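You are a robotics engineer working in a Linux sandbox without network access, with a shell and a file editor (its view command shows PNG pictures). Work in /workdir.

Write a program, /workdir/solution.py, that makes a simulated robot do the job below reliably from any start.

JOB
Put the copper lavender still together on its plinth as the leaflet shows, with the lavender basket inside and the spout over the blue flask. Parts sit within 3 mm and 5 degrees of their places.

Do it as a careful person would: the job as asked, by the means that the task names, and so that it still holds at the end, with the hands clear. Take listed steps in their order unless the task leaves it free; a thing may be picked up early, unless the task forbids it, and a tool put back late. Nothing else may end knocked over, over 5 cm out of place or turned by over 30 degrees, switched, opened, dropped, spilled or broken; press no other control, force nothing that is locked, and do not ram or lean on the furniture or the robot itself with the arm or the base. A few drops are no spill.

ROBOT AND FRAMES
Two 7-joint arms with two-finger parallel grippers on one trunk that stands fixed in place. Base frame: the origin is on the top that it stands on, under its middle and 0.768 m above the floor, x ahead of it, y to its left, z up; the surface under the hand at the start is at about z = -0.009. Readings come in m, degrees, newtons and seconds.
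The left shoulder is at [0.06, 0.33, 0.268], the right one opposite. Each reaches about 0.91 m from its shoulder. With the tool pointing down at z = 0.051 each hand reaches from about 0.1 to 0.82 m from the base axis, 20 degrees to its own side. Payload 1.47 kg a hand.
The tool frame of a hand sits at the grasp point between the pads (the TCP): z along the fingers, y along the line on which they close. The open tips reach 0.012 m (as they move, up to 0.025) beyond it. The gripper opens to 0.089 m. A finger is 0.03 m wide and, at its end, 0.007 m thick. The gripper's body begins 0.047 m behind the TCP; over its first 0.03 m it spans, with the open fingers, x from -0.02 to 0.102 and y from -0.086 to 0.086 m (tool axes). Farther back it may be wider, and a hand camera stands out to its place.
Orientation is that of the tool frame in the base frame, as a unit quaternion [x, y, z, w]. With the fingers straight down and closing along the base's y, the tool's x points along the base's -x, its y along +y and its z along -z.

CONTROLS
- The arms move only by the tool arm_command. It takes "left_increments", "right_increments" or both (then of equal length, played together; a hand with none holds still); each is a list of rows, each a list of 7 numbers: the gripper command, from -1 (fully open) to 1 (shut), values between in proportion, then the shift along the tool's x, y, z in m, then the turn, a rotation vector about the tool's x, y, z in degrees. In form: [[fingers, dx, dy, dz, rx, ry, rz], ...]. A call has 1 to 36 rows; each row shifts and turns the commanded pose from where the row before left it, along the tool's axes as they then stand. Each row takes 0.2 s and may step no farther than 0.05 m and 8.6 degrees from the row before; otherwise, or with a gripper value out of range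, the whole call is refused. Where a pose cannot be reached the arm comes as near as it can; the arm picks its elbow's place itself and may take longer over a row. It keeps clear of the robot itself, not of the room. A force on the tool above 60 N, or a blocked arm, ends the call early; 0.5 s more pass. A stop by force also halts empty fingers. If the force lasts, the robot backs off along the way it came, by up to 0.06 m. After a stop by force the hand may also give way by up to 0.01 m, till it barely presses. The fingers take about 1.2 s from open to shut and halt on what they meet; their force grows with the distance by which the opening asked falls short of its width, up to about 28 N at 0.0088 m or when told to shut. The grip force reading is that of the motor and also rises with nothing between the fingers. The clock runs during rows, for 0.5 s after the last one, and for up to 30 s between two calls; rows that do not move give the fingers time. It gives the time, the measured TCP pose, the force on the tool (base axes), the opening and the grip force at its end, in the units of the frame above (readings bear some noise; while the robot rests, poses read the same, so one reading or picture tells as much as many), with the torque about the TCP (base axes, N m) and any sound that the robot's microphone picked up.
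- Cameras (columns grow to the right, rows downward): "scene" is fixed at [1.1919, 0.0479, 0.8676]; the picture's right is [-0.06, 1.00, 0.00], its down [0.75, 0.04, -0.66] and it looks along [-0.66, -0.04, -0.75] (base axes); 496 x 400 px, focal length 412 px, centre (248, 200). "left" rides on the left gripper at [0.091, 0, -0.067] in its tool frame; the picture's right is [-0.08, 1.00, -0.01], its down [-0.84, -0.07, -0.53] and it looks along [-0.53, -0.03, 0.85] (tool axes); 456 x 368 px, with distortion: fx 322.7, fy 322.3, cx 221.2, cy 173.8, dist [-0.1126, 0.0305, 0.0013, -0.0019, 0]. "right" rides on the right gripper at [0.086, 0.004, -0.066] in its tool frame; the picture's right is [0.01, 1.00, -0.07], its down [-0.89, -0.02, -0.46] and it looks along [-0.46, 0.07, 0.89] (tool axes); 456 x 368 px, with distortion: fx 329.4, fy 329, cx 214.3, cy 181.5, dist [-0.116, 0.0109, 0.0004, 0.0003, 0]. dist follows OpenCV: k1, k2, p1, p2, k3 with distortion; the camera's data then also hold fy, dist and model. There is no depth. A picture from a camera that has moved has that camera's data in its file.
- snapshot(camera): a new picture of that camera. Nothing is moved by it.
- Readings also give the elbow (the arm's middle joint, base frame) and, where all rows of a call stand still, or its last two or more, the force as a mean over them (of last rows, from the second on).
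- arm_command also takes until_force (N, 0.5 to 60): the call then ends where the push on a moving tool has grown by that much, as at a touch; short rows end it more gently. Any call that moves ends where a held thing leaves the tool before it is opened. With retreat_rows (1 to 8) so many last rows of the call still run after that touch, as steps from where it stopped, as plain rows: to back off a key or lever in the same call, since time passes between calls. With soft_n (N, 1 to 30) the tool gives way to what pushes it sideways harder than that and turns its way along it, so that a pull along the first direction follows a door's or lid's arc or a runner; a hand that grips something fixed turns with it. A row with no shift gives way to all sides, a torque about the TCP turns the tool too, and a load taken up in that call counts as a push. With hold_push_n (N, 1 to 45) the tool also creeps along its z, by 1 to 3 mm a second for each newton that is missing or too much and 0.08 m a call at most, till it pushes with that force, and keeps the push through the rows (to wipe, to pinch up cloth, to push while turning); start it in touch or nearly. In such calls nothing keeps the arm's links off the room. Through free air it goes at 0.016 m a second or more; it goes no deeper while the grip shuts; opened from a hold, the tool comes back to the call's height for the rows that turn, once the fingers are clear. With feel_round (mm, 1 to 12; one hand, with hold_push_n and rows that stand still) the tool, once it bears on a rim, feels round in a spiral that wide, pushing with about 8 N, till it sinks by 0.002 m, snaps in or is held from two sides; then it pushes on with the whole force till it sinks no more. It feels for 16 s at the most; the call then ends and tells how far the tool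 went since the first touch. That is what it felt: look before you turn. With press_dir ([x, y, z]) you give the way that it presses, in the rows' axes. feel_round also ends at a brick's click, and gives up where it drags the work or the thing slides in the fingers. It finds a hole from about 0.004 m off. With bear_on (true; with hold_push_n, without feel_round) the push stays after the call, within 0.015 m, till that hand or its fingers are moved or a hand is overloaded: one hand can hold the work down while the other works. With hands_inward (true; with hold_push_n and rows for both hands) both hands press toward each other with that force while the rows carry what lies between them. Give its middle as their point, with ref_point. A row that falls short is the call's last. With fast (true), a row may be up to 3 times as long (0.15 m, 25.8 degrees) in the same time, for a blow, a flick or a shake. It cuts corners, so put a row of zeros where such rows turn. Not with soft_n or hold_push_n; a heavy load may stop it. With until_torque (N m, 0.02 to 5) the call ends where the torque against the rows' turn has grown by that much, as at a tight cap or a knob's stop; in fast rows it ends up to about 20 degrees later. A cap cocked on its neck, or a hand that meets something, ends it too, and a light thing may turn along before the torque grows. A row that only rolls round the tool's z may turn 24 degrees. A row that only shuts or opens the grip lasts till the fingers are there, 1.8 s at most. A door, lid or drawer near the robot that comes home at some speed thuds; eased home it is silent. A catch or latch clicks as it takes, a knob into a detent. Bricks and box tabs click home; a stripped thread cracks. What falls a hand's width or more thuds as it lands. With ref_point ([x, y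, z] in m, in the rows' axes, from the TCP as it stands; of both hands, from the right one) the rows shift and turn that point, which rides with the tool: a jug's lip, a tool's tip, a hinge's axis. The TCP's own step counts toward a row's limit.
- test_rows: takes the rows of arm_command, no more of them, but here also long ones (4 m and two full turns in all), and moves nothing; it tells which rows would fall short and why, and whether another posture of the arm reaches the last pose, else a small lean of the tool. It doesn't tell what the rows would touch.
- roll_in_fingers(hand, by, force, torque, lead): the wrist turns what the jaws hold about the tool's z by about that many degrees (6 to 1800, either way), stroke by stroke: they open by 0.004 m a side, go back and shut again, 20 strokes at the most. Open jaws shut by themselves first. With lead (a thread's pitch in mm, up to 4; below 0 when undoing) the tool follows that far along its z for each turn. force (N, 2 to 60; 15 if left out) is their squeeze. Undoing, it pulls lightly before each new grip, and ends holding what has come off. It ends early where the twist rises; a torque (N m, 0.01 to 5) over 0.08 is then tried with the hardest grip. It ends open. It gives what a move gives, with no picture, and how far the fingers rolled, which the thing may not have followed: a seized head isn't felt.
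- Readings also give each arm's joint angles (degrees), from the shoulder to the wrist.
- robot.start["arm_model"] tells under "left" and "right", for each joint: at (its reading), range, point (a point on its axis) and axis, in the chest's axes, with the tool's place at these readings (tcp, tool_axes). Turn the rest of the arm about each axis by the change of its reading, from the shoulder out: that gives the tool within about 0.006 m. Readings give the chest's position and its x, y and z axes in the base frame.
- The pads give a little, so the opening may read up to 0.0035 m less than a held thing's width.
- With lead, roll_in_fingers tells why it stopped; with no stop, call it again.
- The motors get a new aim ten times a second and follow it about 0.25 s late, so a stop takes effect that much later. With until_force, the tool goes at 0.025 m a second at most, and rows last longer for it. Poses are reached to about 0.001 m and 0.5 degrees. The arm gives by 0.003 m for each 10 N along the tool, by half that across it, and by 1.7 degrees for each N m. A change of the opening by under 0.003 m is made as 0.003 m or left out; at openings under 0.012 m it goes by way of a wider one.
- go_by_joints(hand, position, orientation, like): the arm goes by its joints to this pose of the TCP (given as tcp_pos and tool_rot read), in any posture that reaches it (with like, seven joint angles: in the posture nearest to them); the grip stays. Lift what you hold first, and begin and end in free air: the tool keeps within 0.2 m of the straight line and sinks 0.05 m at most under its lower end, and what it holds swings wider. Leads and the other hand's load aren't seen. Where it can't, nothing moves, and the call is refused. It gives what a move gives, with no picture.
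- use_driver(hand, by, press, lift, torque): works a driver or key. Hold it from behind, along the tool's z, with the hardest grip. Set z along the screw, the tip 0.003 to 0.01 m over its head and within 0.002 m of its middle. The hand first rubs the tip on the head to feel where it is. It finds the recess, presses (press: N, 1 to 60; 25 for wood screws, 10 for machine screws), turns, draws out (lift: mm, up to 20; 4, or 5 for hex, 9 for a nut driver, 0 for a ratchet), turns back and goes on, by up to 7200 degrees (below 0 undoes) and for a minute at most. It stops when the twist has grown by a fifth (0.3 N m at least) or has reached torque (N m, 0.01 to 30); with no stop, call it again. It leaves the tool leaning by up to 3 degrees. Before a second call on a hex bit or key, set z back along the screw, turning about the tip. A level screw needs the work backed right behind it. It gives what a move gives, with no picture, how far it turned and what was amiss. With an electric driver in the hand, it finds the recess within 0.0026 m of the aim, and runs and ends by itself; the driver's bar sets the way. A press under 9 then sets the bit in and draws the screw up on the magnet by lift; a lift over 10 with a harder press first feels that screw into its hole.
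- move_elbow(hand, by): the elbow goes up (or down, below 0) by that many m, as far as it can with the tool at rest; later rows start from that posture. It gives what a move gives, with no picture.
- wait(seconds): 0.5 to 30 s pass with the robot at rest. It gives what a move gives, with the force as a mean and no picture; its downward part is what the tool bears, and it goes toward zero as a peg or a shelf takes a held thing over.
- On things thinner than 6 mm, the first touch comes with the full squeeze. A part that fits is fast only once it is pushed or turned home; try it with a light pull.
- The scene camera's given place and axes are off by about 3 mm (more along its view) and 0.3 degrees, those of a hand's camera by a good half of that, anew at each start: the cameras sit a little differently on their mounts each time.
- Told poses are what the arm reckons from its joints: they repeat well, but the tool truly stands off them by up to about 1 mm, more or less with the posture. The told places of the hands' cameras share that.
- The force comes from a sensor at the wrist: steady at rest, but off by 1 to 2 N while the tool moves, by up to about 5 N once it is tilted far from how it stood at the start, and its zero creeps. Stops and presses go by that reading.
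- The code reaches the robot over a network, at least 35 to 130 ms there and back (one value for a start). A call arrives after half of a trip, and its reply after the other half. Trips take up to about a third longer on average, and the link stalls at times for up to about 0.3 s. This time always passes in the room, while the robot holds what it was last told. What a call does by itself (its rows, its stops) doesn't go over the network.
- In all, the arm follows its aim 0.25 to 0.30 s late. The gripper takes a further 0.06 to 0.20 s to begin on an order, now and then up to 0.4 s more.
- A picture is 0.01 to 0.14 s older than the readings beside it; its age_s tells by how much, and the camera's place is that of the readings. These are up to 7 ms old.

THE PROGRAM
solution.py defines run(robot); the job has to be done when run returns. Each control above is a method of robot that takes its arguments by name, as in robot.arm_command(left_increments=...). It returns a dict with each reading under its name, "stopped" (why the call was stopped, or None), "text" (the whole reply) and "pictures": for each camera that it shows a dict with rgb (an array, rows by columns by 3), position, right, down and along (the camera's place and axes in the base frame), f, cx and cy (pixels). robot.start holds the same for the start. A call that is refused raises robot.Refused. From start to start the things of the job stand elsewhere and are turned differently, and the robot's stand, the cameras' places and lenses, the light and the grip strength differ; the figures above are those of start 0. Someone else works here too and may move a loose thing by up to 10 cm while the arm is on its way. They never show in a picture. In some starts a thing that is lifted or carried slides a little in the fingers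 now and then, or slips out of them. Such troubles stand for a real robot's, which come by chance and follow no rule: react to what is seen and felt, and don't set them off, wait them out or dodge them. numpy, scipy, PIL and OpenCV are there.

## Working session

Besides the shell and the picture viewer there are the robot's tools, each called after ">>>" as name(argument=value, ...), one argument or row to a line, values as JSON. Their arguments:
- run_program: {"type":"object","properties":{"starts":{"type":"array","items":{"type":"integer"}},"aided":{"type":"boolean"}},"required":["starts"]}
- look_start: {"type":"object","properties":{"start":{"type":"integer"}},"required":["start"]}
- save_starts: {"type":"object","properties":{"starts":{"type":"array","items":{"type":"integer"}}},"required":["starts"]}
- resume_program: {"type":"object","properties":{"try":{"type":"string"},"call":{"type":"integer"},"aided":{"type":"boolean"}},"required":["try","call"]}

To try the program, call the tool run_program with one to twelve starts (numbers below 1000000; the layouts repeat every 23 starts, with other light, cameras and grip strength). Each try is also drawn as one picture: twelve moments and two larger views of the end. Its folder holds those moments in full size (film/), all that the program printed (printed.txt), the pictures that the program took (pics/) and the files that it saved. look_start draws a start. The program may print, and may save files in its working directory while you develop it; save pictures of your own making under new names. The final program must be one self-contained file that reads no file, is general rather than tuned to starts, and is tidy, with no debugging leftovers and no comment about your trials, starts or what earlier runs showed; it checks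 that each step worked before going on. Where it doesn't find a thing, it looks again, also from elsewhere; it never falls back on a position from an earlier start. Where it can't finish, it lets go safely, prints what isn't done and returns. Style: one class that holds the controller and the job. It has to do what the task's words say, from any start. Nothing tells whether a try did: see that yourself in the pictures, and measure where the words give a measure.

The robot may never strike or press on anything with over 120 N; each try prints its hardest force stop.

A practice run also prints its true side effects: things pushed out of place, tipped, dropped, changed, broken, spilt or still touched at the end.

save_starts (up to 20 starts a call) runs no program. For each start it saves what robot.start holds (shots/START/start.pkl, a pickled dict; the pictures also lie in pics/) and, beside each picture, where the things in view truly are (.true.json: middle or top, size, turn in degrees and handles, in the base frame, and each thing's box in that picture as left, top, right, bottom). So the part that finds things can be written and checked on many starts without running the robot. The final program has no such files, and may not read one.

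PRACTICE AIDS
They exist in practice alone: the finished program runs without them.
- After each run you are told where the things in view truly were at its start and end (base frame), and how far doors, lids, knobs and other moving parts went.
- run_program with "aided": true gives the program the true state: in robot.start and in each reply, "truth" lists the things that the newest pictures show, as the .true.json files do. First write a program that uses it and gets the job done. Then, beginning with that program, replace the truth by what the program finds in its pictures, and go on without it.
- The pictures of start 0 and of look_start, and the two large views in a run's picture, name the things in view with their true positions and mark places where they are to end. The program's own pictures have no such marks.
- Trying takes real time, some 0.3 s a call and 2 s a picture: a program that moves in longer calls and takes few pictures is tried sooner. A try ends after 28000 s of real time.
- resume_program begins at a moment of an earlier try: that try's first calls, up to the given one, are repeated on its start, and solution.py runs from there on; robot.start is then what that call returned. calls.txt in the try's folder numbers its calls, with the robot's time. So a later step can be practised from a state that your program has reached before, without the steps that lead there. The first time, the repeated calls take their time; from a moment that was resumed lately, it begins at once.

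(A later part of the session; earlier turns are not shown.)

```bash
cd /workdir; wc -l src/*.py; python3 dev/dig.py 017_start34 150
```

```text
    93 src/00_head.py
   387 src/10_shapes.py
   119 src/20_pictures.py
   136 src/30_arm.py
   509 src/40_class.py
   136 src/41_seeing.py
   181 src/42_finding.py
   205 src/43_track.py
   255 src/45_job.py
  2021 total
== 017_start34
[83s v9] swing_over:left [435.4 -128.3 369.3]
[207s v29] lower:right 8.7
[254s v37] lower:right 8.5
 MISHAP ['put:column', 'send:right'] the column slipped out of the fingers
[304s v47] check_still: ['burner', 'fire ring', 'boiler'] [62.] q 0.62/1
[315s v49] seek:column err [2.2 1.4 -2.] tilt 86.3/89 at [500 -474 31] tilt 86.3 q 0.42/15
[326s v51] choose_grasp:column goals 24 cost 12.2 right lean 100 w 54.2 grip [-44.2 0. 0.1]
[326s v51] choose_grasp:column goals 72 cost 13.8 right lean 90 w 54.2 grip [-44.9 0. 7.9]
 MISHAP ['pick:column'] the column does not look to be where it was
[346s v54] inspect:column err [0.8 -0.7 -0.5] tilt 91.9/89 at [498 -476 36] tilt 91.9 q 0.55/2
[346s v54] choose_grasp:column goals 24 cost 12.0 right lean 100 w 54.2 grip [-44.2 0. 0.1]
[346s v54] choose_grasp:column goals 72 cost 13.9 right lean 90 w 54.2 grip [-44.9 0. 7.9]
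[365s v56] route:right NONE [527.8 -441.7 72.5] [500.2 -520.4 68.4]
[365s v56] route:right NONE [527.8 -441.7 72.5] [469.4 -427.8 490.]
[365s v56] swing_over:right [527.8 -441.7 72.5]
 MISHAP ['put:column'] the right hand did not get to its pose
[365s v56] route:right NONE [527.8 -441.7 72.5] [526.5 -442.8 56.]
 MISHAP ['recover:column', 'put:column'] the right hand did not get to its pose
[399s v56] lower:right 42.9
[417s v59] check_still: ['burner', 'fire ring', 'boiler'] [61.] q 0.61/1
[426s v61] seek:column err [0.1 -0.4 -0.4] tilt 91.1/89 at [498 -476 36] tilt 91.1 q 0.58/16
[437s v63] choose_grasp:column goals 24 cost 10.5 right lean 80 w 54.2 grip [44.2 0. 15.7]
[437s v63] choose_grasp:column goals 72 cost 14.7 right lean 80 w 54.2 grip [-44.2 0. 15.7]
[459s v66] route:right NONE [527.2 -438.6 74.5] [502.2 -523.2 72.]
[459s v66] route:right NONE [527.2 -438.6 74.5] [527.2 -438.6 490.]
[459s v66] swing_over:right [527.2 -438.6 74.5]
[459s v66] route:right NONE [527.2 -438.6 74.5] [528.4 -438.8 60.1]
[493s v66] lower:right 44.8
[512s v69] check_still: ['burner', 'fire ring', 'boiler'] [63.] q 0.63/1
[521s v71] seek:column err [0.1 -0.4 -0.2] tilt 91.2/89 at [498 -476 36] tilt 91.2 q 0.54/16
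[532s v73] choose_grasp:column goals 24 cost 11.7 right lean 80 w 54.2 grip [44.2 0. 15.7]
[532s v73] choose_grasp:column goals 72 cost 20.2 right lean 80 w 54.2 grip [-44.2 0. 15.7]
[582s v76] lower:right 16.8
[621s v82] lower:right 8.8
[642s v85] lift_elbow:right still 0.09 [1.4 -31. -24.7 110.7 -12.3 97.7 12.9]
[694s v92] inspect:basket err [-1. 0.1 0.5] tilt 1.3/0 off [-0. 0.7 0.] tilt 1.3 yaw 74.2 misfit 0.26 q 0.40/1
 MISHAP ['put:dome', 'send:right'] the dome slipped out of the fingers
[754s v102] check_still: ['burner', 'fire ring', 'boiler', 'column', 'basket'] [56.] q 0.56/1
[792s v111] seek:dome err [0.7 -0.8 0.3] tilt 117.4/119 at [570 -493 54] tilt 117.4 q 0.87/122
[830s v113] choose_grasp:dome goals 24 cost 11.6 right lean 90 w 69.9 grip [-28.8 -0. 9.5]
[830s v113] choose_grasp:dome goals 96 cost inf
[830s v113] choose_grasp:dome goals 96 cost 11.8 right lean 90 w 69.9 grip [-28.8 -0. 9.5]
[861s v116] see_held:dome err [0.4 -2. 1.8] tilt 117.5/123 grip [-28.8 -0. 9.5] [-15. -90. -0.] w 70.6 q [49. 28. 20. 6. 29. 16. 17. 20. 11. 25.]
[881s v118] lower:right 17.9
[892s v120] inspect:dome err [0.2 -3. 1.] tilt 0.0/0 at [579 -487 10] tilt 0.0 q 0.68/17
[951s v127] lower:right 8.7
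[961s v129] inspect:dome err [-0.3 -6.5 0.5] tilt 0.1/0 off [-2. 0.2 0.5] tilt 0.1 yaw 157.0 misfit 0.65 q 0.58/1
[969s v131] choose_grasp:flask goals 24 cost inf
[969s v131] choose_grasp:flask goals 96 cost 11.9 right lean 80 w 36.4 grip [-25. 0. 19.6]
[999s v135] see_held:flask err [-0. -0.2 3.5] tilt 0.3/1 grip [-24.6 -0.5 21.4] [-0.8 -79.3 -3.9] w 37.1 q [54. 53.]
[1006s v135] lower:right 18.8
[1017s v137] inspect:flask err [-0.5 -2.5 5.1] tilt 0.9/0 at [541 -478 13] tilt 0.9 q 0.72/1
 MISHAP ['pick:flask'] the flask does not look to be where it was
[1034s v140] inspect:flask err [-0.5 -2.5 5.2] tilt 0.7/0 at [541 -478 14] tilt 0.7 q 0.71/2
[1071s v143] lower:right 13.5
[1096s v146] lower:right 13.3
[1105s v147] lower:right 13.4
[1114s v148] lower:right 13.1
[1123s v149] lower:right 10.9
[1134s v151] inspect:flask err [-0.2 -6.8 1.9] tilt 0.7/0 off [0.1 0.1 0.8] tilt 0.7 yaw -99.8 misfit 0.23 q 0.69/1
[1173s v158] see_held:cooling pot err [2.2 1.7 1.] tilt 0.2/0 dyaw -4.7 grip [0.4 -0.2 57.1] [-135.3 -0.2 -0.] w 70.6 q [56. 54.]
[1180s v158] lower:right 13.4
[1182s v159] see_held:cooling pot err [1.7 1.4 0.6] tilt 1.7/1 dyaw -5.4 grip [-1.9 0.3 57.1] [-135.3 -1.8 0.4] w 70.6 q [56. 54.]
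[1196s v161] see_held:cooling pot err [1.6 1.4 0.3] tilt 1.6/1 dyaw -5.4 grip [-1.9 0.2 57.5] [-135.3 -1.8 0.4] w 70.6 q [56.]
[1203s v161] lower:right 13.2
[1205s v162] see_held:cooling pot err [2.1 1.3 1.8] tilt 0.7/0 dyaw -4.8 grip [-2.4 0.2 57.] [-135.3 -2.4 0.4] w 70.6 q [53. 50.]
[1212s v162] lower:right 13.5
[1214s v163] see_held:cooling pot err [2.1 1.6 1.4] tilt 0.3/0 dyaw -5.8 grip [-2.8 0.2 56.9] [-135.2 -2.7 0.5] w 70.6 q [54. 53.]
[1221s v163] lower:right 13.6
[1223s v164] see_held:cooling pot err [2.1 0.7 1.] tilt 0.2/0 dyaw -5.7 grip [-3.3 0.4 56.9] [-135.3 -3.1 0.7] w 70.6 q [56. 54.]
[1231s v164] lower:right 9.4
[1247s v167] inspect:cooling pot err [-0.2 0.4 0.4] tilt 0.3/0 dyaw -0.8 off [5. -0.1 -0.1] tilt 0.3 yaw 5.9 misfit 1.72 q 0.59/21
[1279s v171] lower:right 12.3
[1298s v174] lower:right 12.8
[1307s v175] lower:right 12.3
[1316s v176] lower:right 11.9
[1342s v180] inspect:cooling pot err [0.3 0.6 0.6] tilt 0.1/0 dyaw -0.2 off [5.4 -0.3 -0.] tilt 0.1 yaw 0.5 misfit 1.82 q 0.62/21
[1372s v184] lower:right 12.0
[1394s v187] lower:right 13.2
[1403s v188] lower:right 13.2
[1412s v189] lower:right 13.2
[1422s v190] lower:right 8.3
[1438s v193] inspect:cooling pot err [-1. 0.5 0.8] tilt 0.1/0 dyaw 1.4 off [5.4 0.3 0.2] tilt 0.1 yaw 2.0 misfit 1.77 q 0.62/21
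[1469s v197] lower:right 12.3
[1491s v200] lower:right 12.9
[1500s v201] lower:right 12.7
[1510s v202] lower:right 12.5
[1536s v206] inspect:cooling pot err [0.1 0.5 0.7] tilt 0.0/0 dyaw -0.0 off [5.4 -0.5 0.1] tilt 0.1 yaw -1.4 misfit 1.82 q 0.62/21
[1566s v210] lower:right 12.6
[1587s v213] lower:right 12.9
[1597s v214] lower:right 12.7
[1606s v215] lower:right 12.6
[1632s v219] inspect:cooling pot err [0.3 0.6 0.6] tilt 0.0/0 dyaw 0.2 off [5.4 -0.5 -0.] tilt 0.1 yaw 0.9 misfit 1.80 q 0.63/21
[1663s v223] lower:right 11.9
[1665s v224] see_held:cooling pot err [-0.6 0.8 1.] tilt 0.4/0 dyaw 3.0 grip [-0.1 -0.8 57.] [-120. -0.2 -0.4] w 71.3 q [51. 28. 29. 16. 20. 20. 9. 12. 50.]
[1677s v226] see_held:cooling pot err [-0.3 0.8 1.4] tilt 0.4/0 dyaw 3.0 grip [-0. -0.8 56.7] [-120. -0.4 -0.4] w 71.3 q [51. 30. 28. 25. 20. 25. 8. 10.]
[1687s v226] lower:right 12.7
[1696s v227] lower:right 12.7
[1706s v228] lower:right 12.3
[1716s v229] lower:right 8.2
[1732s v232] inspect:cooling pot err [0.2 0.4 0.7] tilt 0.0/0 dyaw 0.1 off [5.3 -0.2 0.1] tilt 0.0 yaw -2.2 misfit 1.78 q 0.62/21
[1763s v236] lower:right 13.9
[1784s v239] lower:right 12.6
[1793s v240] lower:right 13.9
[1802s v241] lower:right 13.7
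[1810s v242] lower:right 9.4
[1826s v245] inspect:cooling pot err [-0. 0.2 0.7] tilt 0.1/0 dyaw -0.1 off [4.9 -0.1 0.1] tilt 0.1 yaw 0.5 misfit 1.66 q 0.62/21
[1855s v249] lower:right 11.3
[1874s v252] lower:right 12.2
[1883s v253] lower:right 12.7
[1893s v254] lower:right 12.7
[1919s v258] inspect:cooling pot err [0.2 0.5 0.8] tilt 0.1/0 dyaw 0.8 off [5.4 -0.6 0.2] tilt 0.1 yaw 1.4 misfit 1.80 q 0.61/21
[1951s v262] lower:right 11.8
[1972s v265] lower:right 10.9
[1987s v268] inspect:cooling pot err [0.6 0.6 0.8] tilt 0.1/0 dyaw -0.3 off [4.5 -1. 0.2] tilt 0.1 yaw 1.3 misfit 1.54 q 0.62/21
[2015s v272] lower:right 8.6
[2031s v275] inspect:cooling pot err [-0.5 0.8 0.8] tilt 0.1/0 dyaw -0.1 off [4.7 -0.7 0.2] tilt 0.1 yaw 0.5 misfit 1.57 q 0.62/21
[2059s v279] lower:right 8.4
[2075s v282] inspect:cooling pot err [0.4 0.7 0.7] tilt 0.0/0 dyaw -0.3 off [4.6 -0.5 0.1] tilt 0.1 yaw 0.4 misfit 1.54 q 0.61/21
[2107s v286] lower:right 10.2
 MISHAP ['work:'] too many tries were needed for the cooling pot
[2118s v286] work: placed 7
```

```bash
cd /workdir; cat src/45_job.py
```

```text
    # ------------------------------------------------------------ handling

    def aim_for(self, name):
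        """A part's place, shifted towards where the parts that take it really stand."""
        def mouth(below):
            return moved(self.poses[below] @ self.size_of(below), [0, 0, HEIGHT[below]])

        place, below = self.place_of(name), PARTS[name].on
        if name == "pipe":
            neck, cup = mouth("dome"), mouth("coil")
            yaw = np.degrees(np.arctan2(*(cup - neck)[1::-1]))
            return frame([*(neck + cup)[:2] / 2, place[2, 3]]) @ turn("z", yaw)
        if below != "station":
            place[:2, 3] += 0.5 * (mouth(below)[:2] - place[:2, 3])
        return place

    def last_look(self, name, hand):
        """A part's pose as seen on the way in, unless it or a neighbour has just been moved."""
        self.rest(hand)
        view, pose = self.snapshot(hand), self.poses[name]
        match = self.match(name, [view], pose, doubt_of(0.05 if name == "pipe" else 3, 0.05, 0.01, 0.01),
                           slack=0.3 * MM if name == "pipe" else 1e-5)
        if match.quality < POOR_MATCH or np.linalg.norm((match.pose - pose)[:3, 3]) > 4 * MM:
            seen_twice, self.doubted = np.linalg.norm((self.doubted - pose)[:3, 3]) < 2 * MM, pose
            if not seen_twice:
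                raise Mishap(f"the {name} does not look to be where it was")
            return pose
        if self.notice_moves(view) or self.notice_moves(self.snapshot("scene")):
            raise Mishap("a part is no longer where it was")
        return match.pose

    def take_hold(self, name, hand, grasp, pose):
        """Goes in from close by and closes the fingers on a part; gives the record of the hold."""
        tool = pose @ grasp.tool
        if self.lower(hand, tool, 8, pace=0.005) > 3 * MM:
            self.shunned.append((hand, tool))
            raise Mishap(f"the hand met something on its way to the {name}")
        self.settle_at(hand, tool)
        self.set_fingers(hand, 0)
        self.rest(hand)
        if abs(self.opening(hand) - grasp.width) > 4.5 * MM:
            self.shunned.append((hand, tool))
            self.let_go(hand, grasp.wide)
            raise Mishap(f"the fingers did not close on the {name} as they should")
        in_seat = np.linalg.norm((pose - self.place_of(name))[:2, 3]) < 0.02
        depth = PARTS[name].sink * MM if in_seat or (name == "pipe" and tilt_of(pose) < 35) else 0
        return SimpleNamespace(name=name, hand=hand, width=self.opening(hand), origin=pose, depth=depth,
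                               taken=inverse(grasp.tool), grip=inverse(grasp.tool),
                               squarely=tilt_of(pose) < 1 and not self.held)

    def pick(self, name, hand, grasp):
        """Takes a part and lifts it clear."""
        self.park(other_hand(hand))
        self.set_fingers(hand, grasp.wide)
        self.travel(hand, backed(self.poses[name] @ grasp.tool, APPROACH))
        self.held = self.take_hold(name, hand, grasp, self.last_look(name, hand))
        way = [lifted(self.tool(hand), self.held.depth + HOVER)] if self.held.depth else self.way_out(hand)
        self.drive(hand, way, pace=0.008)
        self.see_held()

    def hand_over(self, meeting, grasp):
        """Passes the load to the other hand, high above the work."""
        held, taker = self.held, other_hand(self.held.hand)
        self.travel(held.hand, meeting @ inverse(held.grip))
        self.set_fingers(taker, 0.05)
        self.travel(taker, backed(meeting @ grasp.tool, 0.16))
        self.rest(taker)
        self.see_held([self.snapshot(taker)])
        try:
            self.drive(taker, [backed(self.poses[held.name] @ grasp.tool, APPROACH)], pace=0.02)
            self.held = self.take_hold(held.name, taker, grasp, self.poses[held.name])
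            self.held.origin, self.held.depth = self.on_station(PIPE_REST), PARTS["pipe"].sink * MM
            self.let_go(held.hand, 0.04)
        finally:
            free = other_hand(self.held.hand) if self.held else taker
            self.drive(free, [backed(self.tool(free), 0.13)], pace=0.02)
            self.park(free)

    def see_held(self, views=()):
        """Measures how the load sits in the fingers, and gives the hand's picture."""
        held = self.held
        self.rest(held.hand)
        tool, views = self.tool(held.hand), [self.snapshot(held.hand), *views]
        blind = held.name == "pipe" and len(views) == 1
        spread = np.array([0.01, 0.4, 0.01, 0.5, 0.01, 0.3] if blind else
                          [1, 0.4, 1.5, 0.5, 1.5, 0.05] if len(views) < 3 else [1, 0.4, 1.5, 3, 1.5, 1])
        axes = np.kron(np.diag([MM, np.radians(1)]), tool[:3, :3]) * spread
        best = None
        for slide, pitch in SLIDES:
            guess = tool @ frame(-slide * MM * tool[2, :3]) @ turn("y", pitch) @ held.grip
            match = self.match(held.name, views, guess, axes @ axes.T, slack=1e-5)
            if not best or match.quality > best.quality + 0.05:
                best = match
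            if best.quality > FAIR_MATCH + 0.1 or blind:
                break
        sag = (tool @ held.taken - best.pose)[2, 3]
        if -6 * MM < sag < 1.5 * MM and len(views) == 1:
            axes[2] *= 0.01
            best = self.match(held.name, views, lifted(best.pose, sag), axes @ axes.T, slack=1e-5)
        held.seen = best.quality > POOR_MATCH
        if held.seen:
            held.grip = inverse(tool) @ best.pose
        self.poses[held.name] = tool @ held.grip
        return views[0]

    def lower(self, hand, tool, force, pace):
        """Feels its way to a pose; gives how far from it the tool is held up."""
        left = np.linalg.norm((self.tool(hand) - tool)[:3, 3])
        for _ in range(5):
            stopped = self.drive(hand, [tool], pace=pace, until_force=force)
            before, left = left, np.linalg.norm((self.tool(hand) - tool)[:3, 3])
            if not stopped or before - left < 0.7 * MM:
                break
        return left

    def put(self, goal, sink):
        """Sets the load down at a goal, which it enters by sink, and lets go once it bears."""
        held = self.held
        hand, overshoot = held.hand, (8 if sink else 16) * MM
        leeway = (4.5 if sink > 8 * MM else 3.2 if sink else 7) * MM
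        self.travel(hand, lifted(goal, sink + HOVER) @ inverse(held.grip))
        for attempt, nudge in enumerate(NUDGES):
            before, view = held.grip, self.see_held()
            if angle_between(before, held.grip) > 4:
                self.straighten(goal, sink)
                view = self.see_held()
            if attempt in (1, 5) or held.name == "pipe" or not held.seen:
                rolled = held.name == "pipe" and (attempt or not held.squarely)
                hidden = held.name != "pipe" and not held.seen
                view = self.see_held(self.side_views((0, 2) if rolled else (2,) if hidden else (0,)))
            self.fit([view], {}, (2.5, 1.5, 1, 0.7), anchors=["station", *self.placed], slack=0.4 * MM)
            tool = frame((np.r_[nudge, 0] * MM - view.slack) * [1, 1, 0]) @ goal @ inverse(held.grip)
            self.settle_at(hand, lifted(tool, sink + 5 * MM))
            above = lifted(tool, min(sink + 5 * MM, 8 * MM))
            if (self.lower(hand, above, 5, pace=0.003) < 2.5 * MM
                    and 1.5 * MM < self.lower(hand, lifted(tool, -overshoot), 5, pace=0.002) < overshoot + leeway):
                self.poses[held.name] = self.tool(hand) @ held.grip
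                (self.seated.add if sink else self.seated.discard)(held.name)
                self.let_go(hand, held.width + RELEASE)
                return
            self.drive(hand, [lifted(tool, sink + HOVER)], pace=0.008)
        raise Mishap(f"the {held.name} did not go down into its seat")

    def straighten(self, goal, sink):
        """Turns the hand to make up for a load that has turned in it, if there is room for that."""
        held = self.held
        tools = [backed(goal @ inverse(held.grip), 3 * MM)]
        joints, (reached,) = solve(self.arms[held.hand], tools)
        gap = self.gaps(held.hand, tools, joints, held.width + RELEASE, self.surroundings(held.hand))[0]
        if not reached or gap < 2 * MM:
            raise Mishap(f"the {held.name} has turned in the fingers")
        self.travel(held.hand, lifted(goal, sink + HOVER) @ inverse(held.grip))

    def side_views(self, skews):
        """Pictures of the load from the free hand, across the fingers or so far askew to that."""
        tool, free = self.tool(self.held.hand), other_hand(self.held.hand)
        pose = tool @ self.held.grip
        target = self.middle(self.held.name, pose) - 0.01 * UP
        axes, views = (pose if self.held.name == "pipe" else tool)[:3, :2], []
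        for skew in skews:
            try:
                sights = unit(grid((-skew, skew), (-1, 1))) @ axes.T - 0.5 * UP
                views.append(self.look(target, 0.26, 30, [free], along=sights))
            except Mishap:
                if not self.held:
                    raise
        self.park(free)
        return views

    def let_go(self, hand, opening):
        if self.held and self.held.hand == hand:
            self.held = None
        self.set_fingers(hand, opening)
        self.rest(hand)
        self.drive(hand, [backed(self.tool(hand), 0.05)], pace=0.012)

    def recover(self):
        """Puts back what is held and draws the hands back from whatever they are near."""
        try:
            if self.held:
                self.put(self.held.origin, self.held.depth)
        except Mishap:
            if self.held:
                name, hand = self.held.name, self.held.hand
                self.held, self.shaken = None, True
                self.lose(name)
                self.lower(hand, lifted(self.tool(hand), -self.tool(hand)[2, 3]), 5, pace=0.004)
                self.let_go(hand, self.opening(hand) + RELEASE)
        self.note(self.robot.wait(seconds=1.5))
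        for hand in HANDS:
            tool = backed(self.tool(hand), 0.04)
            if tool[2, 3] < 0.3 and solve(self.arms[hand], [tool], self.joints(hand))[1][0]:
                self.drive(hand, [tool], pace=0.012)

    # ------------------------------------------------------------ the job

    def advance(self, name):
        """One step with the next part: ticks it off if it is in place, else moves it on."""
        self.locate(name)
        if self.sits_well(name):
            self.placed.append(name)
            return
        later = list(PARTS)[list(PARTS).index(name) + 1:]
        on_top = [other for other in later if other in self.placed and name != "flask"
                  and (other == "pipe" or PARTS[other].place[0] == PARTS[name].place[0])]
        for other in [other for other in self.last_seen if other not in self.poses]:
            self.seek(other, widely=False)
        if on_top:
            name = on_top[-1]
            self.placed.remove(name)
        plan = self.plan_aside(name) if on_top else self.plan_move(name)
        if plan.cost == np.inf:
            plan = self.plan_clearing(name)
        self.pick(plan.name, plan.hand, plan.grasp)
        if plan.then:
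            self.hand_over(plan.goal, plan.then.grasp)
            plan = plan.then
        self.put(plan.goal, plan.sink)
        self.moves[plan.name] += 1

    def build(self):
        """Puts the parts on in the leaflet's order until all are seen to be in place."""
        self.survey()
        steps = Counter()
        while len(self.placed) < len(PARTS) or self.shaken:
            name = next((name for name in PARTS if name not in self.placed), "last check")
            steps[name] += 1
            if steps[name] > 12:
                raise Mishap(f"too many tries were needed for the {name}")
            try:
                if self.shaken and self.placed:
                    self.check_still()
                else:
                    self.advance(name)
                    self.shaken = len(self.placed) == len(PARTS)
            except Mishap as mishap:
                print(f"Trying again: {mishap}.")
                self.recover()

    def work(self):
        try:
            self.build()
        except (Mishap, self.robot.Refused) as trouble:
            missing = ", ".join(name for name in PARTS if name not in self.placed) or "the last check"
            print(f"Giving up: {trouble}. Not done: {missing}.")
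            self.recover()
        for hand in HANDS if self.poses else ():
            try:
                self.park(hand)
            except Mishap as mishap:
                print(f"Not parked: {mishap}.")


def run(robot):
    StillBuilder(robot).work()
```

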